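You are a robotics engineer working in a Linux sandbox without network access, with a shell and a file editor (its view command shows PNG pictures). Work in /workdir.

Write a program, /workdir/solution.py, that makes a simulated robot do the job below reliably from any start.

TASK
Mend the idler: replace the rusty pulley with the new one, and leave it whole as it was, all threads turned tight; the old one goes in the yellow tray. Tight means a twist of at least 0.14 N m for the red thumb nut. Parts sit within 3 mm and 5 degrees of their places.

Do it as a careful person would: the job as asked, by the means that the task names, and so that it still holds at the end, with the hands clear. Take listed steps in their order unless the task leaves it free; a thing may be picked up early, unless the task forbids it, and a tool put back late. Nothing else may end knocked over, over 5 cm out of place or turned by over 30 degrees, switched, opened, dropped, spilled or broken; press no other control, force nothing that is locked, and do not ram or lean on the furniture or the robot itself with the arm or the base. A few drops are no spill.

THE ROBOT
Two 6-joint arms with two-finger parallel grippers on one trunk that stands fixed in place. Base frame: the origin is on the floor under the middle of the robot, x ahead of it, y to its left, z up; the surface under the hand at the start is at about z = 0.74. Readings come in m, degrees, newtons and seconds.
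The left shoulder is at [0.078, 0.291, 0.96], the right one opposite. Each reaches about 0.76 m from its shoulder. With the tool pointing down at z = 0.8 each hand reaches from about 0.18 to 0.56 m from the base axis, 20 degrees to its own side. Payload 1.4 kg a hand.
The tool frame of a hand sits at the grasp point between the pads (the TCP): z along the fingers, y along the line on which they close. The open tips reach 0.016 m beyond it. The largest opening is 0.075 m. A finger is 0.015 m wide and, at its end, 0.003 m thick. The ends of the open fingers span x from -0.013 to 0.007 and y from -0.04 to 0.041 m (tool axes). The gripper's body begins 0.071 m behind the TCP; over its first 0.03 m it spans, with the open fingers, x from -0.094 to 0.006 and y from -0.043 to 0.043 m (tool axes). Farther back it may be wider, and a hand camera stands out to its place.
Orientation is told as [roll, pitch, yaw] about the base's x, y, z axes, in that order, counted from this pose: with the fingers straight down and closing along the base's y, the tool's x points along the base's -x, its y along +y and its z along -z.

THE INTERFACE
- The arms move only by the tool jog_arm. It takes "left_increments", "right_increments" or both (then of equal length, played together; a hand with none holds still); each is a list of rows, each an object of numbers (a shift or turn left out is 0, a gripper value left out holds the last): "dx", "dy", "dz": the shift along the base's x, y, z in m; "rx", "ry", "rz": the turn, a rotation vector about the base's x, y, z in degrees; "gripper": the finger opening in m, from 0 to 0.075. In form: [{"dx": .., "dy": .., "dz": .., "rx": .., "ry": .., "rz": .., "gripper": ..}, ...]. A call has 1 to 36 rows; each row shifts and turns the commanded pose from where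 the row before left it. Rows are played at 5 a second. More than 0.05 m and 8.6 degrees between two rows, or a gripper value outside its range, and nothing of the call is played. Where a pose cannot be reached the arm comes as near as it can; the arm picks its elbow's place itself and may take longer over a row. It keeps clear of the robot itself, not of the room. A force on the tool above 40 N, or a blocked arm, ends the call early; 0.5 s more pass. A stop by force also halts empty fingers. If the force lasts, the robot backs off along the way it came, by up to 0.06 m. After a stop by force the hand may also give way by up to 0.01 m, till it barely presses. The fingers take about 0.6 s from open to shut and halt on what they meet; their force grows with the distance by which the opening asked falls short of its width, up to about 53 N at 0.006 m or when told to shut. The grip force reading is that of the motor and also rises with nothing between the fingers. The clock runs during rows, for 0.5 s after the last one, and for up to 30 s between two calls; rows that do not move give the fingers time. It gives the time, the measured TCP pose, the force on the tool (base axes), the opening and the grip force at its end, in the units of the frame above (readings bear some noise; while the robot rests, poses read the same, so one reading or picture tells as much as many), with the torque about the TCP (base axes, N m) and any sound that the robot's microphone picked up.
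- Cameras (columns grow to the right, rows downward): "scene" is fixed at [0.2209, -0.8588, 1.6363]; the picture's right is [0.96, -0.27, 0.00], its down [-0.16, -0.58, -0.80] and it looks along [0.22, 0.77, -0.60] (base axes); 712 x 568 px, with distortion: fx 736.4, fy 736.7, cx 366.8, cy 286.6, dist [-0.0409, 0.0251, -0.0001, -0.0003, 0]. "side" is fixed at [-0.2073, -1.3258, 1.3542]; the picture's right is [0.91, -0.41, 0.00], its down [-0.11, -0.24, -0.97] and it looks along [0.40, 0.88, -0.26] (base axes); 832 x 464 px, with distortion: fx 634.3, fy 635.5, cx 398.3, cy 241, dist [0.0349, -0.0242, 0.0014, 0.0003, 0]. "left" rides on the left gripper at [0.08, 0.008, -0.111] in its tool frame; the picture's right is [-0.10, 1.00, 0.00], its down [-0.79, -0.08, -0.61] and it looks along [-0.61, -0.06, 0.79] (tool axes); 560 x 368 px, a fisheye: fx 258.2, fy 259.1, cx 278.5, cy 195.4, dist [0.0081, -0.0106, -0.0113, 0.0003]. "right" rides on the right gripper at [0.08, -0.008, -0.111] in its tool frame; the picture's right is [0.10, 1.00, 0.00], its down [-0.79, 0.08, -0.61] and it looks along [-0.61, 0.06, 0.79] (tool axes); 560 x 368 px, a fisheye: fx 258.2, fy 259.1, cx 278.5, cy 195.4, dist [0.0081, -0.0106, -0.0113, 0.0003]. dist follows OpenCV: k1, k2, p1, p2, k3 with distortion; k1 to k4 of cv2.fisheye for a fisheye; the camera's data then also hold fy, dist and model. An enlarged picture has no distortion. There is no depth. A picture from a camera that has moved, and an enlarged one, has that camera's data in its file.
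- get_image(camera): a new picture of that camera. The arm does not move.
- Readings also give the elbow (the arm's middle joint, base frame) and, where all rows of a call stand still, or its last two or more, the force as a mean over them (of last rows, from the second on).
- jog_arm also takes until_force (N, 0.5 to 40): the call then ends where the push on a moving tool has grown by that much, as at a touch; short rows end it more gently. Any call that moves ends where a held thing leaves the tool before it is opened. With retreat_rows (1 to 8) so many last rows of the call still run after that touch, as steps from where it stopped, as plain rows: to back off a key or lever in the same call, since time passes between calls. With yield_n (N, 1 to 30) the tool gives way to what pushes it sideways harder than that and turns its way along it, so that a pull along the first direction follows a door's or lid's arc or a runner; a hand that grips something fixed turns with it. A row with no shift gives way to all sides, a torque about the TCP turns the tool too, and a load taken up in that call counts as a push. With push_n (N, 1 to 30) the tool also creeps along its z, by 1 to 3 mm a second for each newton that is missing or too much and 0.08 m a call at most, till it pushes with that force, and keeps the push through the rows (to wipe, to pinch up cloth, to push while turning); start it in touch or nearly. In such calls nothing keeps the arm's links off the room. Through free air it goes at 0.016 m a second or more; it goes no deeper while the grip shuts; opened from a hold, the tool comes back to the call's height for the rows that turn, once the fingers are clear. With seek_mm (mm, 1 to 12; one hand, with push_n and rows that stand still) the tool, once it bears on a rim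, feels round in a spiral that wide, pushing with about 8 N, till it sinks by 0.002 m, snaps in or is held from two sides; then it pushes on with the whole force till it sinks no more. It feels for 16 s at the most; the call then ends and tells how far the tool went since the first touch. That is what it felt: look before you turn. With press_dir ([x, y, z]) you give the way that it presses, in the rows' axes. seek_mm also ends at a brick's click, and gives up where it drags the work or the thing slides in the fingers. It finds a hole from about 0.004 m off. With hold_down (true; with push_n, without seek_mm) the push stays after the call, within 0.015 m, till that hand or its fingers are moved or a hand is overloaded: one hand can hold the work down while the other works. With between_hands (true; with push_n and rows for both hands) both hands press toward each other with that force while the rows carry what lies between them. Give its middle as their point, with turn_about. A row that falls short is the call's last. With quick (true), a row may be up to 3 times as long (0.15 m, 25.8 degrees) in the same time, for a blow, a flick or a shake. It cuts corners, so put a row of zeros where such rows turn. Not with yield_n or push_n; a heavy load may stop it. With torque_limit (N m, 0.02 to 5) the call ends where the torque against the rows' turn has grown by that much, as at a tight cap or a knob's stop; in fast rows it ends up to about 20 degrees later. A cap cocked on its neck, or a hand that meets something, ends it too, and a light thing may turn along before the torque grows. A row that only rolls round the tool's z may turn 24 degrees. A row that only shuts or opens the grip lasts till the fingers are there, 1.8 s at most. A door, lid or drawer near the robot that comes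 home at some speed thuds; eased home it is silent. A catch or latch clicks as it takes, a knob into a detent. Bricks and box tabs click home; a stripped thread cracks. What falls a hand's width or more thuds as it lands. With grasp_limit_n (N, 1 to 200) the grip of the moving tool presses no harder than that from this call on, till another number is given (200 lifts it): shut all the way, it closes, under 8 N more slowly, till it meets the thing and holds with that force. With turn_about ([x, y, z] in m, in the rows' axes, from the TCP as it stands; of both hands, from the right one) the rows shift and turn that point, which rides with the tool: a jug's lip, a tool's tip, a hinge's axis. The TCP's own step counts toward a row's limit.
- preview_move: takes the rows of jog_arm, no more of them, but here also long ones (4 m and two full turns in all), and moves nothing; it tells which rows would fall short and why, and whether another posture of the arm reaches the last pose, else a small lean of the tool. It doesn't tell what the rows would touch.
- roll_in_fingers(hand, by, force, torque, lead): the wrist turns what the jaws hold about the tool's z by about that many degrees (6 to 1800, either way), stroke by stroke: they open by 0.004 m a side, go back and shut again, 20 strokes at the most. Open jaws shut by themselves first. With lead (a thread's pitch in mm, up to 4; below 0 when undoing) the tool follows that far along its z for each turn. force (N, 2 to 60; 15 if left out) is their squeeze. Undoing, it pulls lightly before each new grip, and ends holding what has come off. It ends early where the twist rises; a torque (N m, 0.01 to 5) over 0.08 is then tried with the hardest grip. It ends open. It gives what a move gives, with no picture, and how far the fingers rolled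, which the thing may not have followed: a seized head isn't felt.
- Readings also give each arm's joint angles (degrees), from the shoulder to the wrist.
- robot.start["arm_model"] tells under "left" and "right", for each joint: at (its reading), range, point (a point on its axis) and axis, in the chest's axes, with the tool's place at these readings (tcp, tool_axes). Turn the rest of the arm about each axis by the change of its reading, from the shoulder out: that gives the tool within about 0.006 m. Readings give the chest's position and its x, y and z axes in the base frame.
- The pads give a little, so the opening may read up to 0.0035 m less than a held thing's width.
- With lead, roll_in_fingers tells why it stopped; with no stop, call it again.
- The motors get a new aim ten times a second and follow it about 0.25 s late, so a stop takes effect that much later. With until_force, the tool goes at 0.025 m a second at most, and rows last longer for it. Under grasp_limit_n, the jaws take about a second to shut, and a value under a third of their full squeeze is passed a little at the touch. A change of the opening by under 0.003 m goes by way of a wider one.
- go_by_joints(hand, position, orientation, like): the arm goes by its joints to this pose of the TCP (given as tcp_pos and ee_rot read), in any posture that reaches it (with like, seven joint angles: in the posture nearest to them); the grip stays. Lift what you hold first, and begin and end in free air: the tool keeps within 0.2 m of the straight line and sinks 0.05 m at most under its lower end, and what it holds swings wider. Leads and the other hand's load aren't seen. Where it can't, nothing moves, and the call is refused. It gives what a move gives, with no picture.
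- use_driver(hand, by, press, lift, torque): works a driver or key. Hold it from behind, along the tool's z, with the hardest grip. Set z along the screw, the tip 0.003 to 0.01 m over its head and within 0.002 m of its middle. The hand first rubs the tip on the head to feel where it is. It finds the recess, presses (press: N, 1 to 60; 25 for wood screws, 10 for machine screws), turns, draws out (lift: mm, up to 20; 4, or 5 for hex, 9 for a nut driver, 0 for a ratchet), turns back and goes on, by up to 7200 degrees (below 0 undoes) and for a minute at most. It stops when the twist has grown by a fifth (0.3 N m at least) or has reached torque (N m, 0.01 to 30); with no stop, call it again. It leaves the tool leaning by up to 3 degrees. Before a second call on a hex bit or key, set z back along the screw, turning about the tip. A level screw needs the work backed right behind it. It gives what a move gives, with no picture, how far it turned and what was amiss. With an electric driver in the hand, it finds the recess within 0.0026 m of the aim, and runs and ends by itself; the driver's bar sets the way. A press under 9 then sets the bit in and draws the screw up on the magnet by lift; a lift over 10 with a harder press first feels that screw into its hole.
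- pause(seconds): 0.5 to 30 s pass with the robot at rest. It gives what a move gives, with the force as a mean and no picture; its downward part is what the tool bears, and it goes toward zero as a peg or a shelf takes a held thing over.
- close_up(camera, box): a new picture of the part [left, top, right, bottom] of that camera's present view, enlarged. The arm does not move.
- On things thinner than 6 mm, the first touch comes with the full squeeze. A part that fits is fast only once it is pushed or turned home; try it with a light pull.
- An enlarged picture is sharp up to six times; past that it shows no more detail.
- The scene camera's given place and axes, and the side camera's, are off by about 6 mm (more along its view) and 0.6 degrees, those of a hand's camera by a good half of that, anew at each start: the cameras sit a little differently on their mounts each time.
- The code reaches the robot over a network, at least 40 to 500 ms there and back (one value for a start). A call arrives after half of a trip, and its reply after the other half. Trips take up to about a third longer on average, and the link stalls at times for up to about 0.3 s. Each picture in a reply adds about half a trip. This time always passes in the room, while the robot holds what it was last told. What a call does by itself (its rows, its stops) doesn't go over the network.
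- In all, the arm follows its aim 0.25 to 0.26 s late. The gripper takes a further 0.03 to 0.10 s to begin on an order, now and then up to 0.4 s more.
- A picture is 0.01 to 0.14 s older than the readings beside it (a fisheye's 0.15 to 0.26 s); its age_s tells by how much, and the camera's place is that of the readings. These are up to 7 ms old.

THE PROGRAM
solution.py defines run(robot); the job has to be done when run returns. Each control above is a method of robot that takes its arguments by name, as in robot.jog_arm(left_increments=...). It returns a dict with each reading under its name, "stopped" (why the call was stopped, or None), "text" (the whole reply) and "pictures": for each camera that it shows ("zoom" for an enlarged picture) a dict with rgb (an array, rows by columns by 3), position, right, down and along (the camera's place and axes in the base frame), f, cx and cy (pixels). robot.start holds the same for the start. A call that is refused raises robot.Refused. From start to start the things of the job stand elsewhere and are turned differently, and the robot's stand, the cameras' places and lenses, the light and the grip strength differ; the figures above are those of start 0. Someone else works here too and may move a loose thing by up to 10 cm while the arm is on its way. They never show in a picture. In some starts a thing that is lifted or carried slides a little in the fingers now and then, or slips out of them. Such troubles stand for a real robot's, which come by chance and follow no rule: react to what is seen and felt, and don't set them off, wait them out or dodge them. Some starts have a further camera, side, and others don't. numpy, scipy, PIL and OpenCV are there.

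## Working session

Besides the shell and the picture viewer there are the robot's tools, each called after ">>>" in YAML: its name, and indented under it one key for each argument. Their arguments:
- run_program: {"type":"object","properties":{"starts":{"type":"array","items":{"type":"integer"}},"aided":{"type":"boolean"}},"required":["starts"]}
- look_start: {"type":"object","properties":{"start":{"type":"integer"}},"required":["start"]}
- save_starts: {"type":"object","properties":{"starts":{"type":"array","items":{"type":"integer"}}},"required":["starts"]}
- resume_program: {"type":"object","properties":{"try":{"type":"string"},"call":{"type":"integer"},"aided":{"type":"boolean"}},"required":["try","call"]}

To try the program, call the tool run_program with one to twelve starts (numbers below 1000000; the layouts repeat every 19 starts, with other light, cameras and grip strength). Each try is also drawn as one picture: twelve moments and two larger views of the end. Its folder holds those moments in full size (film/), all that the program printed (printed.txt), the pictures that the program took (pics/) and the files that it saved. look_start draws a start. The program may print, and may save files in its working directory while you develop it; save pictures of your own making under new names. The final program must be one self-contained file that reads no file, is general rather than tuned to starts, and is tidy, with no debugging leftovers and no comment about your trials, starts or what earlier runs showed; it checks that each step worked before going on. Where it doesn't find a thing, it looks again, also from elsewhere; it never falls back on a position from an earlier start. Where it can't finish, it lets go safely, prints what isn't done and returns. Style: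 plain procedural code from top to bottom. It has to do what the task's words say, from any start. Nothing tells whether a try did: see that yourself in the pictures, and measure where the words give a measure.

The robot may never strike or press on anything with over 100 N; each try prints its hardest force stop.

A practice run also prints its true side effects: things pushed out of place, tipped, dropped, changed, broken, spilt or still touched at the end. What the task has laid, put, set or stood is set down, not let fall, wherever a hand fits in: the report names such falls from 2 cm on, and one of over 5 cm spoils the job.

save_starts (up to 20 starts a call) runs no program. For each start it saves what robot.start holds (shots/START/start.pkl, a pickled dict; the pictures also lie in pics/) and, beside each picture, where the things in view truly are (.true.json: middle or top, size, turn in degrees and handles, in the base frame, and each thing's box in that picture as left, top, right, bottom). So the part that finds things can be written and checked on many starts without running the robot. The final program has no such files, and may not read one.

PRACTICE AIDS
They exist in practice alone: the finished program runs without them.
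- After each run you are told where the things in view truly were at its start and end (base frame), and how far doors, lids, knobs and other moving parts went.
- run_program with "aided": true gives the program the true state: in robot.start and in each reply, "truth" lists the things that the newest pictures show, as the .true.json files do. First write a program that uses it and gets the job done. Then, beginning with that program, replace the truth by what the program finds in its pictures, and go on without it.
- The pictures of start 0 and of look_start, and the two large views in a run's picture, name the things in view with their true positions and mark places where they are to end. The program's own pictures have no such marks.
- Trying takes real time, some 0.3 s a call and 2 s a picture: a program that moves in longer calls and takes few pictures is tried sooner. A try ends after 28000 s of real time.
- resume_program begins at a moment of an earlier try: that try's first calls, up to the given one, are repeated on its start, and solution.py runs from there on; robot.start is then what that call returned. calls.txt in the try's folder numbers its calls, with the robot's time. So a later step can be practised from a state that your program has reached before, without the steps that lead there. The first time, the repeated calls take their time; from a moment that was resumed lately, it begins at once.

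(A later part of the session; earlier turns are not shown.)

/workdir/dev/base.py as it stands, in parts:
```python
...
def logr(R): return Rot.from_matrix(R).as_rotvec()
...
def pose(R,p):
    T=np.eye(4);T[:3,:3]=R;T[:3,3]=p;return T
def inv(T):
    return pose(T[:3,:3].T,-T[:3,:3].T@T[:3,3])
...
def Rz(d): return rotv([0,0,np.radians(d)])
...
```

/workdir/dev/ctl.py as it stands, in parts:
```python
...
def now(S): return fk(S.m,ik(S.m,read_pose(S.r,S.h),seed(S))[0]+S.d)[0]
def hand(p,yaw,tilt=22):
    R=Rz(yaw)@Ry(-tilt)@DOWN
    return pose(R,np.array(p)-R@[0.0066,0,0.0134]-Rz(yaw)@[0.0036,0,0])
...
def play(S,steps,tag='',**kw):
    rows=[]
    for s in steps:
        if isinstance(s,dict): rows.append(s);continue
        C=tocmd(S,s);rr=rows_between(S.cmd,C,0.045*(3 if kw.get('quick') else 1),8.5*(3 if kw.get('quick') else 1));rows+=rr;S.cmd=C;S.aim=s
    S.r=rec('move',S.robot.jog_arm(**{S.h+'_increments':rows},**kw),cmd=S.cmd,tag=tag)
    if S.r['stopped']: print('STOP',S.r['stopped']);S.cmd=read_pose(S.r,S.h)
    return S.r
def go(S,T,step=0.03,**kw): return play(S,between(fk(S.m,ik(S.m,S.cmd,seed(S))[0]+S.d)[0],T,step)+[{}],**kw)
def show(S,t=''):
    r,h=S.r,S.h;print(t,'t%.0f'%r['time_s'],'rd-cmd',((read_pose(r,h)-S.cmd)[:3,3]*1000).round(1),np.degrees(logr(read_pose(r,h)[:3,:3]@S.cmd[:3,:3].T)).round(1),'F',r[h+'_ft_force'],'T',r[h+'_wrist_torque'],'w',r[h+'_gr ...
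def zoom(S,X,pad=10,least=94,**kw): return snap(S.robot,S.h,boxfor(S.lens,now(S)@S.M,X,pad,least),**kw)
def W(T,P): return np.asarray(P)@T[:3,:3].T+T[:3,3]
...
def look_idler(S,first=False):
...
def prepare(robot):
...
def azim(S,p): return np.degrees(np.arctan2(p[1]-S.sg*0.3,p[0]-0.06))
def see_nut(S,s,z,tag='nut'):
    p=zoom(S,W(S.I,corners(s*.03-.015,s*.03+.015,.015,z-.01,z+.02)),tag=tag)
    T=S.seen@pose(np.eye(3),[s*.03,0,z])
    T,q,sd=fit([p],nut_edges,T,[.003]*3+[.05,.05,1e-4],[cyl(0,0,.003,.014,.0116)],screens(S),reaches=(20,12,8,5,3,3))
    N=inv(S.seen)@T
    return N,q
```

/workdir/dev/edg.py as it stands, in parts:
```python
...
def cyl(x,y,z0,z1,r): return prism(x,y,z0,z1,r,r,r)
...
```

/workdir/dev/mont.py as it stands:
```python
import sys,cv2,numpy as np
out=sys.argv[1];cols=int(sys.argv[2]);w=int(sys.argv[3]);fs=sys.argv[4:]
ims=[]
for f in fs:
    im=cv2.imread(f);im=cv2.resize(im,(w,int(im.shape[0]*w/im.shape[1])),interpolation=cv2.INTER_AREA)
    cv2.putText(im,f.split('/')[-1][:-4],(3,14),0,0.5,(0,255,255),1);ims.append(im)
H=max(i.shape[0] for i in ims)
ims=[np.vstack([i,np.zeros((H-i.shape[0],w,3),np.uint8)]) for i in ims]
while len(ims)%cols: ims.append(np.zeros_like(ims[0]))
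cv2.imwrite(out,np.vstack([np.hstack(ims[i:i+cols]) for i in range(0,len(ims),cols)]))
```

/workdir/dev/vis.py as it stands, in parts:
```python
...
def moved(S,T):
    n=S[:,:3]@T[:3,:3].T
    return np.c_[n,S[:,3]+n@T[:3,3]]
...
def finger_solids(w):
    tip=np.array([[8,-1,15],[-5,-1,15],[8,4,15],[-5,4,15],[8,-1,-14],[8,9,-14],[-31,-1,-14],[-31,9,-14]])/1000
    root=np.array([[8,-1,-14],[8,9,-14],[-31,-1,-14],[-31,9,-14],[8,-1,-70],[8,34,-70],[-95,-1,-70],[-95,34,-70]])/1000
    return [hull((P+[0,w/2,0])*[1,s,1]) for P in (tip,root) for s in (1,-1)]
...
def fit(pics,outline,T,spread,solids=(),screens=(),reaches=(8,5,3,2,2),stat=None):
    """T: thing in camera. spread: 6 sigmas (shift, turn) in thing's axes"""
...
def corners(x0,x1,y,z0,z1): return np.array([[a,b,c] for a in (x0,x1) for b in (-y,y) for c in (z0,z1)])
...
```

>>> run_program:
  starts: [7]
  aided: true

```text
start 7: the program ran to its end; ended at 88 s after 64 calls; force stops 0; side effects: none; picture: runs/007_start7/film.png
truly, at the start (base frame, m): pulley middle [0.429, -0.044, 0.747], turned -153.0 degrees; brass spacer middle [0.478, 0.13, 0.793], turned -90.0 degrees; pulley middle [0.478, 0.07, 0.793], turned -90.0 degrees; brass spacer middle [0.478, 0.07, 0.807], turned -90.0 degrees; idler bridge middle [0.478, 0.1, 0.819], turned -90.0 degrees; red thumb nut middle [0.478, 0.13, 0.83], turned -90.0 degrees; red thumb nut middle [0.478, 0.07, 0.83], turned -90.0 degrees; rusty pulley middle [0.478, 0.13, 0.807], turned -90.0 degrees; yellow tray top [0.438, 0.3, 0.744], turned -90.0 degrees; yellow tray middle [0.438, 0.3, 0.752], turned -90.0 degrees
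truly, at the end (base frame, m): pulley middle [0.429, -0.044, 0.747], turned -153.0 degrees; brass spacer middle [0.478, 0.13, 0.793], turned -90.0 degrees; pulley middle [0.478, 0.07, 0.793], turned -90.0 degrees; brass spacer middle [0.478, 0.07, 0.807], turned -90.0 degrees; idler bridge middle [0.478, 0.1, 0.819], turned -90.0 degrees; red thumb nut middle [0.478, 0.13, 0.832], turned 87.0 degrees; red thumb nut middle [0.478, 0.07, 0.83], turned -90.0 degrees; rusty pulley middle [0.478, 0.13, 0.807], turned -90.0 degrees; yellow tray top [0.438, 0.3, 0.744], turned -90.0 degrees; yellow tray middle [0.438, 0.3, 0.752], turned -90.0 degrees; leaflet middle [0.743, 0.147, 0.873], turned -72.0 degrees

grip t67 rd-cmd [ 0.2 -1.   0.6] [-0.   0.1  0.2] F [0.3, -0.2, 2.2] T [0.03, 0.0, -0.03] w 0.0222 55.0 {}
turn -15 t68 rd-cmd [ 0.7 -0.9  0.6] [-0.3 -0.2 -0.4] F [1.4, -1.4, 2.6] T [0.08, 0.03, -0.05] w 0.0222 55.4 {}
turn 15 t70 rd-cmd [ 0.7 -0.7  1. ] [-0.3  0.  -0.2] F [-3.6, 2.3, 0.1] T [-0.12, -0.21, -0.06] w 0.0222 55.2 {}
turn 45 t72 rd-cmd [ 0.5 -0.1  1.2] [-0.3 -0.3 -0.5] F [-2.3, 2.2, 0.0] T [0.12, 0.1, -0.05] w 0.0222 54.7 {}
open t73 rd-cmd [0.2 0.1 1. ] [-0.2 -0.  -0.3] F [-2.1, 1.6, -0.2] T [0.0, 0.01, -0.05] w 0.0364 0.1 {}
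back t76 rd-cmd [-0.1 -1.   1.1] [0.  0.  0.2] F [-2.7, 1.4, -0.6] T [0.02, 0.02, -0.02] w 0.0364 0.0 {}
nut [30.49  0.36 84.32] [ 0.  -0.1  0. ] 0.89 err [-0.2 -1.7  0.7]
grip t78 rd-cmd [ 0.1 -1.2  1. ] [-0.  -0.1  0.2] F [1.0, -0.6, 2.3] T [0.05, 0.02, -0.01] w 0.0224 54.5 {}
turn -15 t80 rd-cmd [ 0.7 -0.8  0.7] [-0.3 -0.1 -0.4] F [2.8, -0.7, 2.4] T [0.04, 0.04, 0.01] w 0.0224 54.6 {}
turn 15 t81 rd-cmd [ 0.9 -0.6  0.8] [-0.4 -0.1 -0.3] F [1.8, -1.3, 2.0] T [-0.01, 0.03, -0.06] w 0.0224 54.7 {}
turn 45 t83 rd-cmd [ 0.6 -0.4  1. ] [-0.3 -0.3 -0. ] F [3.5, 0.4, 2.9] T [-0.03, 0.2, -0.02] w 0.0224 55.1 {}
open t84 rd-cmd [ 0.1 -0.1  0.6] [-0.2  0.1 -0. ] F [-2.0, 1.7, -0.1] T [0.0, 0.01, -0.01] w 0.0369 0.1 {}
back t88 rd-cmd [-0.3  0.   0.1] [-0.1 -0.   0.3] F [-2.8, 1.1, 0.5] T [0.04, -0.04, 0.02] w 0.0369 0.0 {}
nut [30.56  0.37 84.62] [ 0.  -0.2  0. ] 0.89 err [-0.3 -0.8 -0.2]
time_s: 87.6
left_tcp_pos: [0.4783, 0.1318, 0.8428]
left_ee_rot: [-0.5, -22.2, -67.1]
left_ft_force: [-2.8, 1.1, 0.5]
left_wrist_torque: [0.04, -0.04, 0.02]
left_grip_width: 0.0369
left_gripper_force: 0.0
left_joint angles: [19.7, 37.3, 0.0, 86.2, 41.4, 73.6, -45.2]
left_elbow: [0.2285, 0.2392, 1.1719]
right_tcp_pos: [0.2498, -0.3999, 1.0004]
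right_ee_rot: [-0.2, 0.1, 0.0]
right_ft_force: [0.7, 0.6, 0.3]
right_wrist_torque: [-0.03, 0.01, 0.01]
right_grip_width: 0.0751
right_gripper_force: 0.0
right_joint angles: [-23.0, -3.8, 0.0, 103.7, 80.1, 90.2, -23.0]
right_elbow: [0.0614, -0.3004, 1.222]
left joints allow a turn about the tool's z of: [70.0, -170.0]
chest position: [0.0001, -0.0001, 0.9599]
chest axes: [[1.0, 0.0, 0.0], [0.0, 1.0, 0.0], [0.0, 0.0, 1.0]]
[{'name': 'red thumb nut', 'centre': [0.478, 0.13, 0.832], 'size': [0.024, 0.024, 0.014], 'yaw': 87.0, 'tilt': 0, 'foot_top_z': [0.825, 0.839]}, {'name': 'red thumb nut', 'centre': [0.478, 0.07, 0.83], 'size': [0.024, 0.024, 0.014], 'yaw': -90.0, 'tilt': 0, 'foot_top_z': [0.823, 0.837]}]
```

```bash
cd /workdir && grep -E "^(offs|err|nut)" runs/007_start7/printed.txt; head -8 runs/007_start7/printed.txt | tail -5; python3 - <<'E'
import pickle
L=pickle.load(open('runs/007_start7/log.pkl','rb'))
print([(l['n'],l['tag']) for l in L if l['kind']=='pic'])
E
P=runs/007_start7; python3 dev/mont.py m1.png 3 500 $P/p{012,013,015}.png
```

```text
offs [ 0.2 -0.8  1.5 -1.1  0.7  0.7] idler [0.4763 0.1008 0.7401] mount q 0.9649122807017544
err [-0.5 -1.2  1.2]
nut [30.4   0.33 83.02] 0.8181818181818182
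nut [30.43  0.35 83.24] [ 0.  -0.2  0. ] 0.85 err [ 0.1 -1.   0.4]
nut [30.42  0.34 83.57] [-0.  -0.2  0. ] 0.85 err [-0.2 -0.6 -0.4]
nut [30.53  0.49 83.92] [-0.2 -0.2 -0. ] 0.83 err [-0.2 -1.3  0.2]
nut [30.29  0.28 83.91] [-0.2 -0.2 -0. ] 0.85 err [ 0.1 -1.4  0.3]
nut [30.49  0.36 84.32] [ 0.  -0.1  0. ] 0.89 err [-0.2 -1.7  0.7]
nut [30.56  0.37 84.62] [ 0.  -0.2  0. ] 0.89 err [-0.3 -0.8 -0.2]
grip t21 rd-cmd [ 0.3 -0.5  1.4] [-0.2 -0.2  0.1] F [-0.3, -0.3, 2.2] T [0.07, 0.06, 0.01] w 0.0229 55.2 {}
turn -15 t22 rd-cmd [ 0.1 -0.2  1.4] [-0.1  0.2 -0.6] F [2.2, -0.9, 3.1] T [0.02, -0.02, -0.04] w 0.0229 54.9 {}
turn 15 t24 rd-cmd [-0.1 -0.6  1.5] [-0.3 -0.3 -0.3] F [-3.4, 2.1, 2.2] T [0.08, 0.05, -0.04] w 0.0229 54.8 {}
turn 45 t26 rd-cmd [0.2 0.1 2. ] [-0.3 -0.2 -0.4] F [-2.3, 1.5, 1.7] T [0.01, 0.0, -0.05] w 0.0229 55.6 {}
open t27 rd-cmd [ 0.2 -0.2  2. ] [-0.3 -0.2 -0.3] F [-2.0, 2.0, 0.3] T [-0.02, 0.02, -0.04] w 0.0365 0.0 {}
[(2, 'finger'), (4, 'idler'), (6, 'idler'), (8, 'idler'), (12, 'idler'), (13, 'nut'), (15, 'grip'), (21, 'idler'), (22, 'nut'), (29, 'idler'), (30, 'nut'), (37, 'idler'), (38, 'nut'), (40, 'grip'), (46, 'idler'), (47, 'nut'), (54, 'idler'), (55, 'nut'), (62, 'idler'), (63, 'nut')]
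```

View /workdir/m1.png

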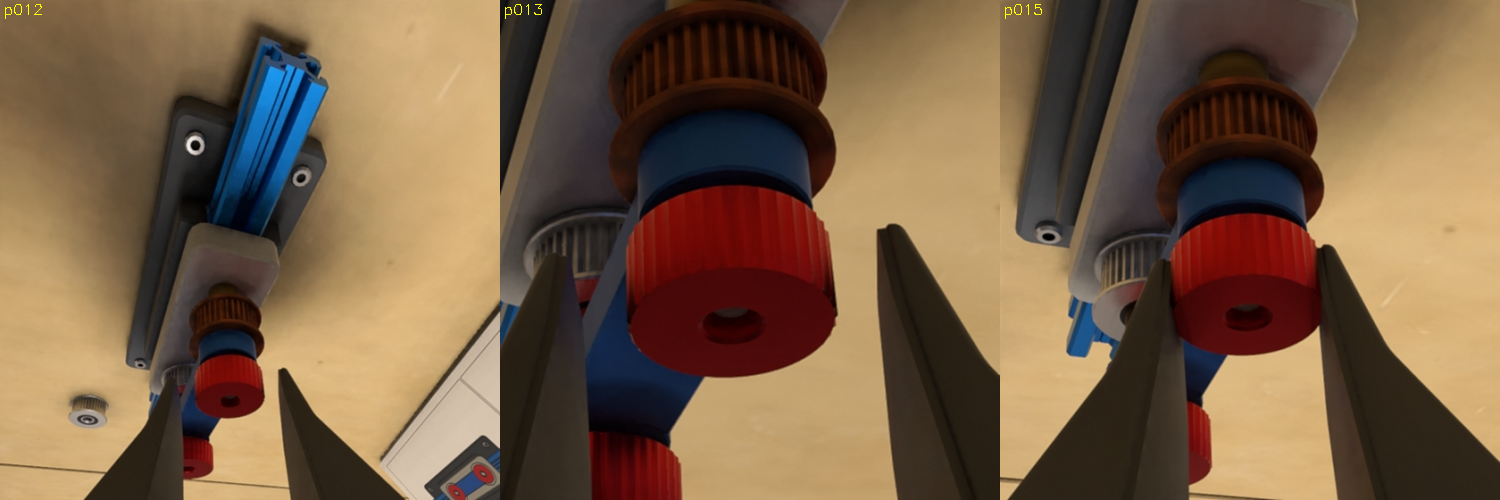

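```bash
cd /workdir/dev
cat >> ctl.py <<'E'
def arc(n,a0,a1,dz=0,tilt=22,step=20):
    k=int(np.ceil(abs(a1-a0)/step))
    return [hand(n+[0,0,dz*i/k],a0+(a1-a0)*i/k,tilt) for i in range(1,k+1)]
UP=np.array([0,0,1.])
def lifted(T,dz): return pose(T[:3,:3],T[:3,3]+dz*UP)
def held_pose(S,outline,guess,solids,ext,spread=(.003,.003,.003,.08,.08,1e-4),tag='held'):
    p=zoom(S,W(now(S)@guess,ext),tag=tag)
    T,q,sd=fit([p],outline,inv(S.M)@guess,spread,solids,[moved(s,inv(S.M)) for s in finger_solids(S.r[S.h+'_grip_width']+0.002)],reaches=(25,16,10,6,4,3,3))
    return S.M@T,q
NUT=[cyl(0,0,.003,.014,.0116)];NUTX=corners(-.016,.016,.016,-.008,.018)
def unscrew(S,s,A=55):
    h=S.h;n=W(S.I,[s*.03,0,0.0855]);az=azim(S,n)
    go(S,hand(n+[0,0,0.03],az-A));play(S,[{'gripper':0.036}]);go(S,hand(n,az-A),0.01)
    z=0.0;lead=2*A/360/1000
    for k in range(50):
        play(S,[{'gripper':0.0},{}]+arc(n+z*UP,az-A,az+A,lead)+[{}],quick=True);z+=lead
        if z>0.006:
            z0=S.r[h+'_tcp_pos'][2];f0=S.r[h+'_ft_force'][2]
            play(S,[hand(n+(z+0.004)*UP,az+A),{},{}]);dz=S.r[h+'_tcp_pos'][2]-z0;df=S.r[h+'_ft_force'][2]-f0
            print('z %.2f pull dz %.1f df %.1f'%(z*1000,dz*1000,df),end=' | ')
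            if dz>0.0025 and df>-3:
                show(S,'free?');zoom(S,[n+z*UP],least=110,tag='free')
                go(S,hand(n+0.03*UP,az+A),0.004);show(S,'lift');return n,az+A,z
            play(S,[hand(n+z*UP,az+A)])
        play(S,[{'gripper':0.036},{}]+arc(n+z*UP,az+A,az-A)+[{}],quick=True)
        if k%6==5 or z>0.006:
            look_idler(S);N,q=see_nut(S,s,0.083+z);print(k,'nut',(N[:3,3]*1000).round(2),np.degrees(logr(N[:3,:3])).round(1),round(q,2))
def park(S,G,spot,yaw):
    T=pose(Rz(yaw)@(S.aim@G)[:3,:3],spot)@inv(G)
    go(S,pose(T[:3,:3],np.r_[T[:2,3],S.aim[2,3]]));go(S,lifted(T,0.006),0.02)
    for dz in (0.003,0.001,-0.001,-0.003): play(S,[lifted(T,dz),{}]);show(S,'down %.0f'%(dz*1000))
    play(S,[{'gripper':0.042},{}]);go(S,lifted(T,0.12))
E
cat > e6.py <<'E'
def run(robot):
    S=prepare(robot);h=S.h
    for s in (1,-1):
        n,yaw,z=unscrew(S,s)
        G=inv(hand(n+z*UP,yaw))@pose(np.eye(3),n+(z-0.0025)*UP)
        G2,q=held_pose(S,nut_edges,G,NUT,NUTX);print('held',((inv(G)@G2)[:3,3]*1000).round(1),np.degrees(logr((inv(G)@G2)[:3,:3])).round(1),q)
        del S.on['nut%d'%s]
        park(S,G2,W(S.I,[0.02+s*0.035,0.10,0]),-55)
        print([(t['name'],t['centre'],t['tilt']) for t in S.r['truth'] if 'nut' in t['name']])
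    c=W(S.I,[0,0,0.0755]);yaw=-90*S.sg
    go(S,hand(c+0.04*UP,yaw));play(S,[{'gripper':0.034}]);look_idler(S);zoom(S,W(S.I,corners(-.045,.045,.012,.07,.1)),tag='bridge')
    go(S,hand(c,yaw),0.01);play(S,[{'gripper':0.0},{}]);show(S,'grip')
    zoom(S,W(S.I,corners(-.045,.045,.012,.07,.1)),tag='bridge')
    for dz in (0.004,0.01,0.02,0.035): go(S,hand(c+dz*UP,yaw),0.004);show(S,'up')
    zoom(S,W(S.I,corners(-.045,.045,.012,.07,.12)),tag='bridge')
    G=inv(hand(c,yaw))@pose(S.I[:3,:3],c-0.0015*UP)
    park(S,G,W(S.I,[0.12,0.09,0]),0);del S.on['bridge']
    zoom(S,W(S.I,corners(0.07,.17,.012,0,.01)+[0,0.09,0]),tag='bridge')
    c=W(S.I,[0,0,0.12]);az=azim(S,c)
    for dy,t in ((-60,22),(-30,30),(0,22),(30,30),(60,22),(30,10),(-30,10)):
        go(S,hand(c,az+dy,t));look_idler(S);zoom(S,W(S.I,corners(-.04,.04,.012,.06,.1)),tag='studs')
    print([(t['name'],t['centre'],t['tilt']) for t in S.r['truth']if 'centre' in t])
    pickle.dump({k:v for k,v in vars(S).items() if k!='robot'},open('state.pkl','wb'))
E
cat base.py mv.py edg.py vis.py ctl.py e6.py > ../solution.py
```

```text
(no output)
```

>>> run_program:
  starts: [7]
  aided: true

```text
start 7: the program ran to its end; ended at 351 s after 195 calls; force stops 0; side effects: none; picture: runs/008_start7/film.png
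truly, at the start (base frame, m): pulley middle [0.429, -0.044, 0.747], turned -153.0 degrees; brass spacer middle [0.478, 0.13, 0.793], turned -90.0 degrees; pulley middle [0.478, 0.07, 0.793], turned -90.0 degrees; brass spacer middle [0.478, 0.07, 0.807], turned -90.0 degrees; idler bridge middle [0.478, 0.1, 0.819], turned -90.0 degrees; red thumb nut middle [0.478, 0.13, 0.83], turned -90.0 degrees; red thumb nut middle [0.478, 0.07, 0.83], turned -90.0 degrees; rusty pulley middle [0.478, 0.13, 0.807], turned -90.0 degrees; yellow tray top [0.438, 0.3, 0.744], turned -90.0 degrees; yellow tray middle [0.438, 0.3, 0.752], turned -90.0 degrees
truly, at the end (base frame, m): pulley middle [0.429, -0.044, 0.747], turned -153.0 degrees; brass spacer middle [0.478, 0.13, 0.793], turned -90.0 degrees; pulley middle [0.478, 0.07, 0.793], turned -90.0 degrees; brass spacer middle [0.478, 0.07, 0.807], turned -90.0 degrees; idler bridge middle [0.379, 0.214, 0.75], turned -88.0 degrees; red thumb nut middle [0.38, 0.155, 0.747], turned -105.0 degrees; red thumb nut middle [0.383, 0.083, 0.747], turned -34.0 degrees; rusty pulley middle [0.479, 0.13, 0.807], turned -90.0 degrees; yellow tray top [0.439, 0.3, 0.744], turned -90.0 degrees; yellow tray middle [0.439, 0.3, 0.752], turned -90.0 degrees; leaflet middle [0.743, 0.147, 0.873], turned -72.0 degrees
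.31] [-0.1 -0.2 -0. ] 0.86
z 6.42 pull dz 1.4 df -3.7 | 20 nut [-29.1    0.36  89.42] [ 0.  -0.2 -0. ] 0.86
z 6.72 pull dz 2.3 df 0.1 | 21 nut [-29.14  -0.16  89.4 ] [-0.1 -0.1  0. ] 0.88
z 7.03 pull dz 2.4 df -1.3 | 22 nut [-29.01   0.23  89.41] [-0.1 -0.2  0. ] 0.83
z 7.33 pull dz 3.2 df -1.1 | free? t293 rd-cmd [ 0.9 -0.9  2.3] [ 0.   0.2 -0. ] F [3.4, -2.1, -1.2] T [-0.05, -0.03, 0.01] w 0.0226 55.2 {}
lift t295 rd-cmd [ 0.3 -0.7  1.5] [ 0.1  0.4 -0.1] F [0.6, 1.3, -1.7] T [-0.06, -0.03, -0.02] w 0.0226 54.9 {}
held [-2.6 -1.4 -0.8] [-3.6 -0.6 -0. ] 0.21052631578947367
down 3 t301 rd-cmd [ 0.8 -0.   3.9] [0.1 0.2 0.2] F [1.0, 0.0, -0.3] T [0.01, 0.01, 0.03] w 0.0226 55.1 {}
down 1 t302 rd-cmd [0.6 0.1 3.8] [0.1 0.2 0.2] F [-0.2, 0.3, 1.4] T [0.0, -0.01, 0.03] w 0.0226 54.7 {}
down -1 t303 rd-cmd [0.8 0.1 3.9] [0.1 0.2 0.2] F [0.7, 0.1, 4.0] T [-0.03, -0.01, 0.0] w 0.0226 54.7 {}
down -3 t304 rd-cmd [0.8 0.1 5.6] [0.1 0.2 0.2] F [-2.1, 1.4, 6.9] T [0.0, 0.01, -0.02] w 0.0226 54.9 {}
[('red thumb nut', [0.38, 0.155, 0.747], 0), ('red thumb nut', [0.383, 0.083, 0.747], 0)]
grip t315 rd-cmd [1.1 0.1 3.4] [-0.   0.1  0.2] F [-0.4, -0.4, 1.8] T [0.04, 0.02, -0.01] w 0.0167 55.5 {}
up t317 rd-cmd [0.6 0.3 1.2] [-0.   0.2  0.3] F [-0.5, -0.1, -2.1] T [-0.01, -0.04, -0.01] w 0.0167 54.4 {}
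up t318 rd-cmd [ 0.9 -0.1  1.6] [-0.   0.2  0.2] F [0.5, 0.3, -1.5] T [-0.01, -0.01, 0.0] w 0.0167 54.4 {}
up t319 rd-cmd [ 1.3 -0.1  2.1] [-0.   0.2  0.2] F [-4.8, 1.7, -1.3] T [0.0, -0.06, 0.01] w 0.0167 54.7 {}
up t321 rd-cmd [ 1.  -0.6  1.4] [-0.   0.2  0.2] F [0.8, -0.1, -1.7] T [0.0, 0.01, -0.03] w 0.0167 55.2 {}
down 3 t326 rd-cmd [ 0.2 -0.3 11.2] [-0.1  0.3  0.3] F [-2.9, 1.1, 26.1] T [0.29, -0.02, -0.01] w 0.0167 54.7 {}
down 1 t327 rd-cmd [-0.5 -0.4 12.2] [-0.3  0.5  0.3] F [-1.8, 2.0, 28.4] T [0.26, -0.03, -0.02] w 0.0167 55.3 {}
down -1 t328 rd-cmd [-1.4 -1.1 12.2] [-0.4  0.8  0.3] F [-2.4, 2.1, 28.7] T [0.14, -0.07, -0.02] w 0.0167 54.9 {}
down -3 t329 rd-cmd [-1.4 -1.  13.2] [-0.7  0.9  0.4] F [-4.6, 2.6, 30.8] T [0.21, -0.16, -0.04] w 0.0167 54.9 {}
[('pulley', [0.429, -0.044, 0.747], 0), ('brass spacer', [0.478, 0.13, 0.793], 0), ('pulley', [0.478, 0.07, 0.793], 0), ('brass spacer', [0.478, 0.07, 0.807], 0), ('idler bridge', [0.379, 0.214, 0.75], 90), ('red thumb nut', [0.38, 0.155, 0.747], 0), ('red thumb nut', [0.383, 0.083, 0.747], 0), ('rusty pulley', [0.479, 0.13, 0.807], 0), ('yellow tray', [0.439, 0.3, 0.752], 0), ('leaflet', [0.743, 0.147, 0.873], 0)]
```

```bash
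cd /workdir; head -c 6000 runs/008_start7/printed.txt | cut -c1-170 | head -48
```

```text
offs [ 0.1 -0.7  1.5 -1.   0.6  0.5] idler [0.4764 0.101  0.7401] mount q 0.9824561403508771
5 nut [30.44 -0.23 85.71] [ 0.3 -0.   0. ] 0.83
11 nut [30.36  0.16 86.71] [ 0.5 -0.1 -0. ] 0.83
17 nut [30.44  0.02 88.76] [0.4 0.  0. ] 0.85
z 6.11 pull dz 3.0 df -1.0 | free? t132 rd-cmd [-0.2 -0.4  1.1] [-0.2  0.5 -0. ] F [-0.3, 0.3, -0.8] T [-0.04, 0.0, -0.01] w 0.0226 55.3 {}
lift t134 rd-cmd [-0.4 -0.7  0.8] [-0.1  0.4 -0. ] F [-0.1, 0.5, -1.2] T [-0.06, 0.01, -0.01] w 0.0226 54.8 {}
held [-0.3 -0.4 -2. ] [ 0.5 -0.6 -0. ] 0.711864406779661
down 3 t140 rd-cmd [0.1 0.4 2.9] [ 0.2 -0.   0.3] F [0.7, -0.6, 1.4] T [0.04, 0.03, 0.04] w 0.0226 54.9 {}
down 1 t141 rd-cmd [-0.1  0.8  2.4] [ 0.2 -0.   0.3] F [-0.6, 0.2, 0.9] T [0.03, 0.0, 0.03] w 0.0226 54.6 {}
down -1 t142 rd-cmd [0.2 0.8 2.1] [0.2 0.1 0.3] F [-1.4, 0.5, 1.9] T [0.01, 0.02, 0.03] w 0.0226 54.8 {}
down -3 t143 rd-cmd [-0.1  0.3  2.6] [ 0.2 -0.   0.2] F [0.5, 0.6, 2.2] T [0.04, 0.04, 0.02] w 0.0226 55.2 {}
[('red thumb nut', [0.38, 0.155, 0.747], 0), ('red thumb nut', [0.478, 0.07, 0.83], 0)]
5 nut [-29.42   0.13  85.2 ] [-0.  -0.2 -0. ] 0.86
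11 nut [-29.52   0.12  86.91] [ 0.  -0.2 -0. ] 0.83
17 nut [-29.5    0.12  88.75] [-0.1 -0.2 -0. ] 0.86
z 6.11 pull dz 2.5 df -0.8 | 19 nut [-29.11   0.24  89.31] [-0.1 -0.2 -0. ] 0.86
z 6.42 pull dz 1.4 df -3.7 | 20 nut [-29.1    0.36  89.42] [ 0.  -0.2 -0. ] 0.86
z 6.72 pull dz 2.3 df 0.1 | 21 nut [-29.14  -0.16  89.4 ] [-0.1 -0.1  0. ] 0.88
z 7.03 pull dz 2.4 df -1.3 | 22 nut [-29.01   0.23  89.41] [-0.1 -0.2  0. ] 0.83
z 7.33 pull dz 3.2 df -1.1 | free? t293 rd-cmd [ 0.9 -0.9  2.3] [ 0.   0.2 -0. ] F [3.4, -2.1, -1.2] T [-0.05, -0.03, 0.01] w 0.0226 55.2 {}
lift t295 rd-cmd [ 0.3 -0.7  1.5] [ 0.1  0.4 -0.1] F [0.6, 1.3, -1.7] T [-0.06, -0.03, -0.02] w 0.0226 54.9 {}
held [-2.6 -1.4 -0.8] [-3.6 -0.6 -0. ] 0.21052631578947367
down 3 t301 rd-cmd [ 0.8 -0.   3.9] [0.1 0.2 0.2] F [1.0, 0.0, -0.3] T [0.01, 0.01, 0.03] w 0.0226 55.1 {}
down 1 t302 rd-cmd [0.6 0.1 3.8] [0.1 0.2 0.2] F [-0.2, 0.3, 1.4] T [0.0, -0.01, 0.03] w 0.0226 54.7 {}
down -1 t303 rd-cmd [0.8 0.1 3.9] [0.1 0.2 0.2] F [0.7, 0.1, 4.0] T [-0.03, -0.01, 0.0] w 0.0226 54.7 {}
down -3 t304 rd-cmd [0.8 0.1 5.6] [0.1 0.2 0.2] F [-2.1, 1.4, 6.9] T [0.0, 0.01, -0.02] w 0.0226 54.9 {}
[('red thumb nut', [0.38, 0.155, 0.747], 0), ('red thumb nut', [0.383, 0.083, 0.747], 0)]
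grip t315 rd-cmd [1.1 0.1 3.4] [-0.   0.1  0.2] F [-0.4, -0.4, 1.8] T [0.04, 0.02, -0.01] w 0.0167 55.5 {}
up t317 rd-cmd [0.6 0.3 1.2] [-0.   0.2  0.3] F [-0.5, -0.1, -2.1] T [-0.01, -0.04, -0.01] w 0.0167 54.4 {}
up t318 rd-cmd [ 0.9 -0.1  1.6] [-0.   0.2  0.2] F [0.5, 0.3, -1.5] T [-0.01, -0.01, 0.0] w 0.0167 54.4 {}
up t319 rd-cmd [ 1.3 -0.1  2.1] [-0.   0.2  0.2] F [-4.8, 1.7, -1.3] T [0.0, -0.06, 0.01] w 0.0167 54.7 {}
up t321 rd-cmd [ 1.  -0.6  1.4] [-0.   0.2  0.2] F [0.8, -0.1, -1.7] T [0.0, 0.01, -0.03] w 0.0167 55.2 {}
down 3 t326 rd-cmd [ 0.2 -0.3 11.2] [-0.1  0.3  0.3] F [-2.9, 1.1, 26.1] T [0.29, -0.02, -0.01] w 0.0167 54.7 {}
down 1 t327 rd-cmd [-0.5 -0.4 12.2] [-0.3  0.5  0.3] F [-1.8, 2.0, 28.4] T [0.26, -0.03, -0.02] w 0.0167 55.3 {}
down -1 t328 rd-cmd [-1.4 -1.1 12.2] [-0.4  0.8  0.3] F [-2.4, 2.1, 28.7] T [0.14, -0.07, -0.02] w 0.0167 54.9 {}
down -3 t329 rd-cmd [-1.4 -1.  13.2] [-0.7  0.9  0.4] F [-4.6, 2.6, 30.8] T [0.21, -0.16, -0.04] w 0.0167 54.9 {}
[('pulley', [0.429, -0.044, 0.747], 0), ('brass spacer', [0.478, 0.13, 0.793], 0), ('pulley', [0.478, 0.07, 0.793], 0), ('brass spacer', [0.478, 0.07, 0.807], 0), ('idler
```

```bash
cd /workdir; ls; ls dev; wc -l dev/*.py
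```

```text
dev
m1.png
m2.png
pics
runs
shots
solution.py
start0
truth_summary.py
004_start3.pkl
004_start5.pkl
006_start14.pkl
006_start4.pkl
006_start7.pkl
an1.py
an2.py
ba0.pkl
ba0.py
ba1.pkl
ba1.py
ba2.pkl
ba2.py
base.py
ctl.py
e1.py
e2.py
e3.py
e4.py
e5.py
e6.py
edg.py
fba.py
fing.py
mont.py
mv.py
reach.py
rect.py
tri.py
vis.py
   18 dev/an1.py
   29 dev/an2.py
   37 dev/ba0.py
   82 dev/ba1.py
   96 dev/ba2.py
   43 dev/base.py
  110 dev/ctl.py
   23 dev/e1.py
   31 dev/e2.py
    8 dev/e3.py
   22 dev/e4.py
   16 dev/e5.py
   23 dev/e6.py
   40 dev/edg.py
   78 dev/fba.py
   15 dev/fing.py
   10 dev/mont.py
   36 dev/mv.py
   11 dev/reach.py
   22 dev/rect.py
   15 dev/tri.py
  105 dev/vis.py
  870 total
```

```bash
cd /workdir/dev; cat base.py mv.py edg.py
```

```text
import numpy as np, cv2, pickle, time
from scipy.spatial.transform import Rotation as Rot
DOWN = np.diag([-1.0, 1.0, -1.0])
def rotv(v): return Rot.from_rotvec(np.asarray(v,float)).as_matrix()
def logr(R): return Rot.from_matrix(R).as_rotvec()
def rpy(a): return Rot.from_euler('xyz',a,degrees=True).as_matrix()@DOWN
def pose(R,p):
    T=np.eye(4);T[:3,:3]=R;T[:3,3]=p;return T
def inv(T):
    return pose(T[:3,:3].T,-T[:3,:3].T@T[:3,3])
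def read_pose(r,h): return pose(rpy(r[h+'_ee_rot']),r[h+'_tcp_pos'])
def campose(p):
    R=np.array([p['right'],p['down'],p['along']],float).T
    u,_,v=np.linalg.svd(R)
    return pose(u@v,p['position'])
J=[0,1,3,4,5,6]
def fk(m,q,chest=np.array([0,0,0.96])):
    T=np.eye(4);ax=[];pt=[]
    for k,j in enumerate(J):
        a=np.array(m['axis'][j]);a=a/np.linalg.norm(a);p=np.array(m['point'][j])
        ax.append(T[:3,:3]@a);pt.append(T[:3,:3]@p+T[:3,3]+chest)
        R=rotv(a*np.radians(q[k]-m['at'][j]))
        T=T@pose(R,p-R@p)
    u,_,v=np.linalg.svd(np.array(m['tool_axes']).T)
    T=T@pose(u@v,m['tcp']);T[:3,3]+=chest
    ax=np.array(ax);pt=np.array(pt)
    Jm=np.vstack([np.cross(ax,T[:3,3]-pt).T,ax.T])
    return T,Jm
def ik(m,T,q0=None):
    q=np.array([m['at'][j] for j in J],float) if q0 is None else np.array(q0,float)
    lo=np.array([m['range'][j][0] for j in J]);hi=np.array([m['range'][j][1] for j in J]);lo[2]=16
    for i in range(60):
        C,Jm=fk(m,q)
        e=np.r_[T[:3,3]-C[:3,3],0.2*logr(T[:3,:3]@C[:3,:3].T)]
        if np.linalg.norm(e)<1e-5:break
        A=Jm*np.array([1,1,1,.2,.2,.2])[:,None]
        d=np.degrees(np.linalg.solve(A.T@A+1e-5*np.eye(6),A.T@e))
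        d*=min(1,20/np.abs(d).max())
        q=np.clip(q+d,lo,hi)
    return q,np.linalg.norm(e)
def Rz(d): return rotv([0,0,np.radians(d)])
def Ry(d): return rotv([0,np.radians(d),0])
def Rx(d): return rotv([np.radians(d),0,0])
CAM={'left':pose(np.array([[-0.0998,0.995,0],[-0.786,-0.0789,-0.613],[-0.610,-0.0612,0.790]]).T,[0.08,0.008,-0.111]),
     'right':pose(np.array([[0.0998,0.995,0],[-0.786,0.0789,-0.613],[-0.610,0.0612,0.790]]).T,[0.08,-0.008,-0.111])}
LOG=[]
def rec(kind,r,**kw):
    LOG.append(dict(kind=kind,r={k:v for k,v in r.items() if k!='pictures'},pics={c:{k:v for k,v in p.items() if k!='rgb'} for c,p in r.get('pictures',{}).items()},**kw))
    pickle.dump(LOG,open('log.pkl','wb'))
    return r
def rows_between(A,B,step=0.03,ang=7.0,grip=None):
    d=B[:3,3]-A[:3,3];w=np.degrees(logr(B[:3,:3]@A[:3,:3].T))
    n=max(1,int(np.ceil(max(np.linalg.norm(d)/step,np.linalg.norm(w)/ang))))
    row=dict(zip(['dx','dy','dz','rx','ry','rz'],map(float,np.r_[d,w]/n)))
    if grip is not None: row['gripper']=grip
    return [dict(row) for _ in range(n)]
def project(p,X):
    C=campose(p);x=(np.atleast_2d(X)-C[:3,3])@C[:3,:3]
    a=x[:,:2]/x[:,2:]
    if p.get('model')=='fisheye':
        r=np.linalg.norm(x[:,:2],axis=1);t=np.arctan2(r,x[:,2]);k=p['dist']
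        a=x[:,:2]*(t*(1+k[0]*t**2+k[1]*t**4+k[2]*t**6+k[3]*t**8)/np.maximum(r,1e-9))[:,None]
    elif p.get('model')=='radial':
        k=p['dist'];r2=(a**2).sum(1);a=a*(1+k[0]*r2+k[1]*r2**2)[:,None]
    return a*[p['f'],p.get('fy',p['f'])]+[p['cx'],p['cy']]
def thing(r,name): return [t for t in r['truth'] if t['name']==name and 'centre' in t]
def brief(r,h):
    return 'p %s rot %s F %s T %s w %.4f gf %.1f st %s'%(r[h+'_tcp_pos'],r[h+'_ee_rot'],r[h+'_ft_force'],r[h+'_wrist_torque'],r[h+'_grip_width'],r[h+'_gripper_force'],r['stopped'])
PICS=[]
def snap(robot,cam,box=None,**kw):
    r=robot.close_up(camera=cam,box=[int(round(b)) for b in box]) if box is not None else robot.get_image(camera=cam)
    p=list(r['pictures'].values())[0]
    n=len(LOG);cv2.imwrite('p%03d.png'%n,p['rgb'][...,::-1]);rec('pic',r,cam=cam,n=n,**kw)
    return p
def boxfor(lens,C,X,pad=8,least=94):
    p=dict(lens);p.update(position=C[:3,3],right=C[:3,0],down=C[:3,1],along=C[:3,2])
    u=project(p,X);H,W=lens['rgb'].shape[:2];lo=np.maximum(u.min(0)-pad,0);hi=np.minimum(u.max(0)+pad,[W,H]);c=(lo+hi)/2;s=np.maximum(hi-lo,least)/2
    c=np.clip(c,s,np.array([W,H])-s)
    return [*(c-s),*(c+s)]
from scipy.ndimage import map_coordinates
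def seg(a,b,step=0.003):
    a,b=np.array(a,float),np.array(b,float);L=np.linalg.norm(b-a);n=max(2,int(L/step))
    t=(np.arange(n)+0.5)/n
    return np.hstack([a+t[:,None]*(b-a),np.tile((b-a)/L,(n,1))])
def ring(x,y,z,r,n=24,a0=0,a1=360):
    a=np.radians(a0+(a1-a0)*(np.arange(n)+0.5)/n);c,s,o=np.cos(a),np.sin(a),np.zeros(n)
    return np.stack([x+r*c,y+r*s,z+o,-s,c,o],1)
def flanks(x,y,z0,z1,r,eye,step=0.0015):
    d=eye[:2]-[x,y];L=np.linalg.norm(d)
    if L<=r*1.05: return np.zeros((0,6))
    b=np.arctan2(d[1],d[0]);h=np.arccos(r/L)
    return np.vstack([seg([x+r*np.cos(a),y+r*np.sin(a),z0],[x+r*np.cos(a),y+r*np.sin(a),z1],step) for a in (b-h,b+h)])
def prism(x,y,z0,z1,hx,hy,r):
    a=np.radians(np.arange(16)*22.5);n=np.stack([np.cos(a),np.sin(a),0*a],1)
    d=n@[x,y,0]+np.abs(n[:,0])*(hx-r)+np.abs(n[:,1])*(hy-r)+r
    return np.vstack([np.c_[n,d],[0,0,1,z1],[0,0,-1,-z0]])
def cyl(x,y,z0,z1,r): return prism(x,y,z0,z1,r,r,r)
def hidden(X,eye,solids,margin=-0.0004):
    out=np.zeros(len(X),bool)
    for S in solids:
        a=X@S[:,:3].T-S[:,3]-margin;b=(eye-X)@S[:,:3].T
        t=-a/np.where(np.abs(b)<1e-12,1e-12,b)
        t0=np.where(b<0,t,0).max(1).clip(0);t1=np.where(b>=0,t,1).min(1).clip(None,1)
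        out|=t0<t1
    return out
def pix(p,Y): return Y[:,:2]/Y[:,2:]*p['f']+[p['cx'],p['cy']]
def find_edges(img,u,n,reach):
    s=np.arange(-reach-1,reach+1.01,0.5);t=np.stack([-n[:,1],n[:,0]],1)
    prof=0
    for k in (-1.5,0,1.5):
        g=(u[:,None]+s[None,:,None]*n[:,None]+k*t[:,None]).astype('f4')
        prof=prof+cv2.remap(img,g[...,0],g[...,1],cv2.INTER_CUBIC,borderMode=cv2.BORDER_REPLICATE)/3
    G=np.linalg.norm(prof[:,2:]-prof[:,:-2],axis=2);s=s[1:-1]
    peak=(G[:,1:-1]>=G[:,2:])&(G[:,1:-1]>G[:,:-2])
    k=(G[:,1:-1]*peak*np.exp(-0.5*(s[1:-1]/reach)**2)).argmax(1)+1;i=np.arange(len(u))
    a,b,c=G[i,k-1],G[i,k],G[i,k+1]
    off=s[k]+0.25*(a-c)/np.minimum(a-2*b+c,-1e-6)
    return off,np.where(peak[i,k-1],b,0)
def prep(rgb): return cv2.GaussianBlur(np.sqrt(rgb.astype('f4'))*16,(0,0),0.7)
```

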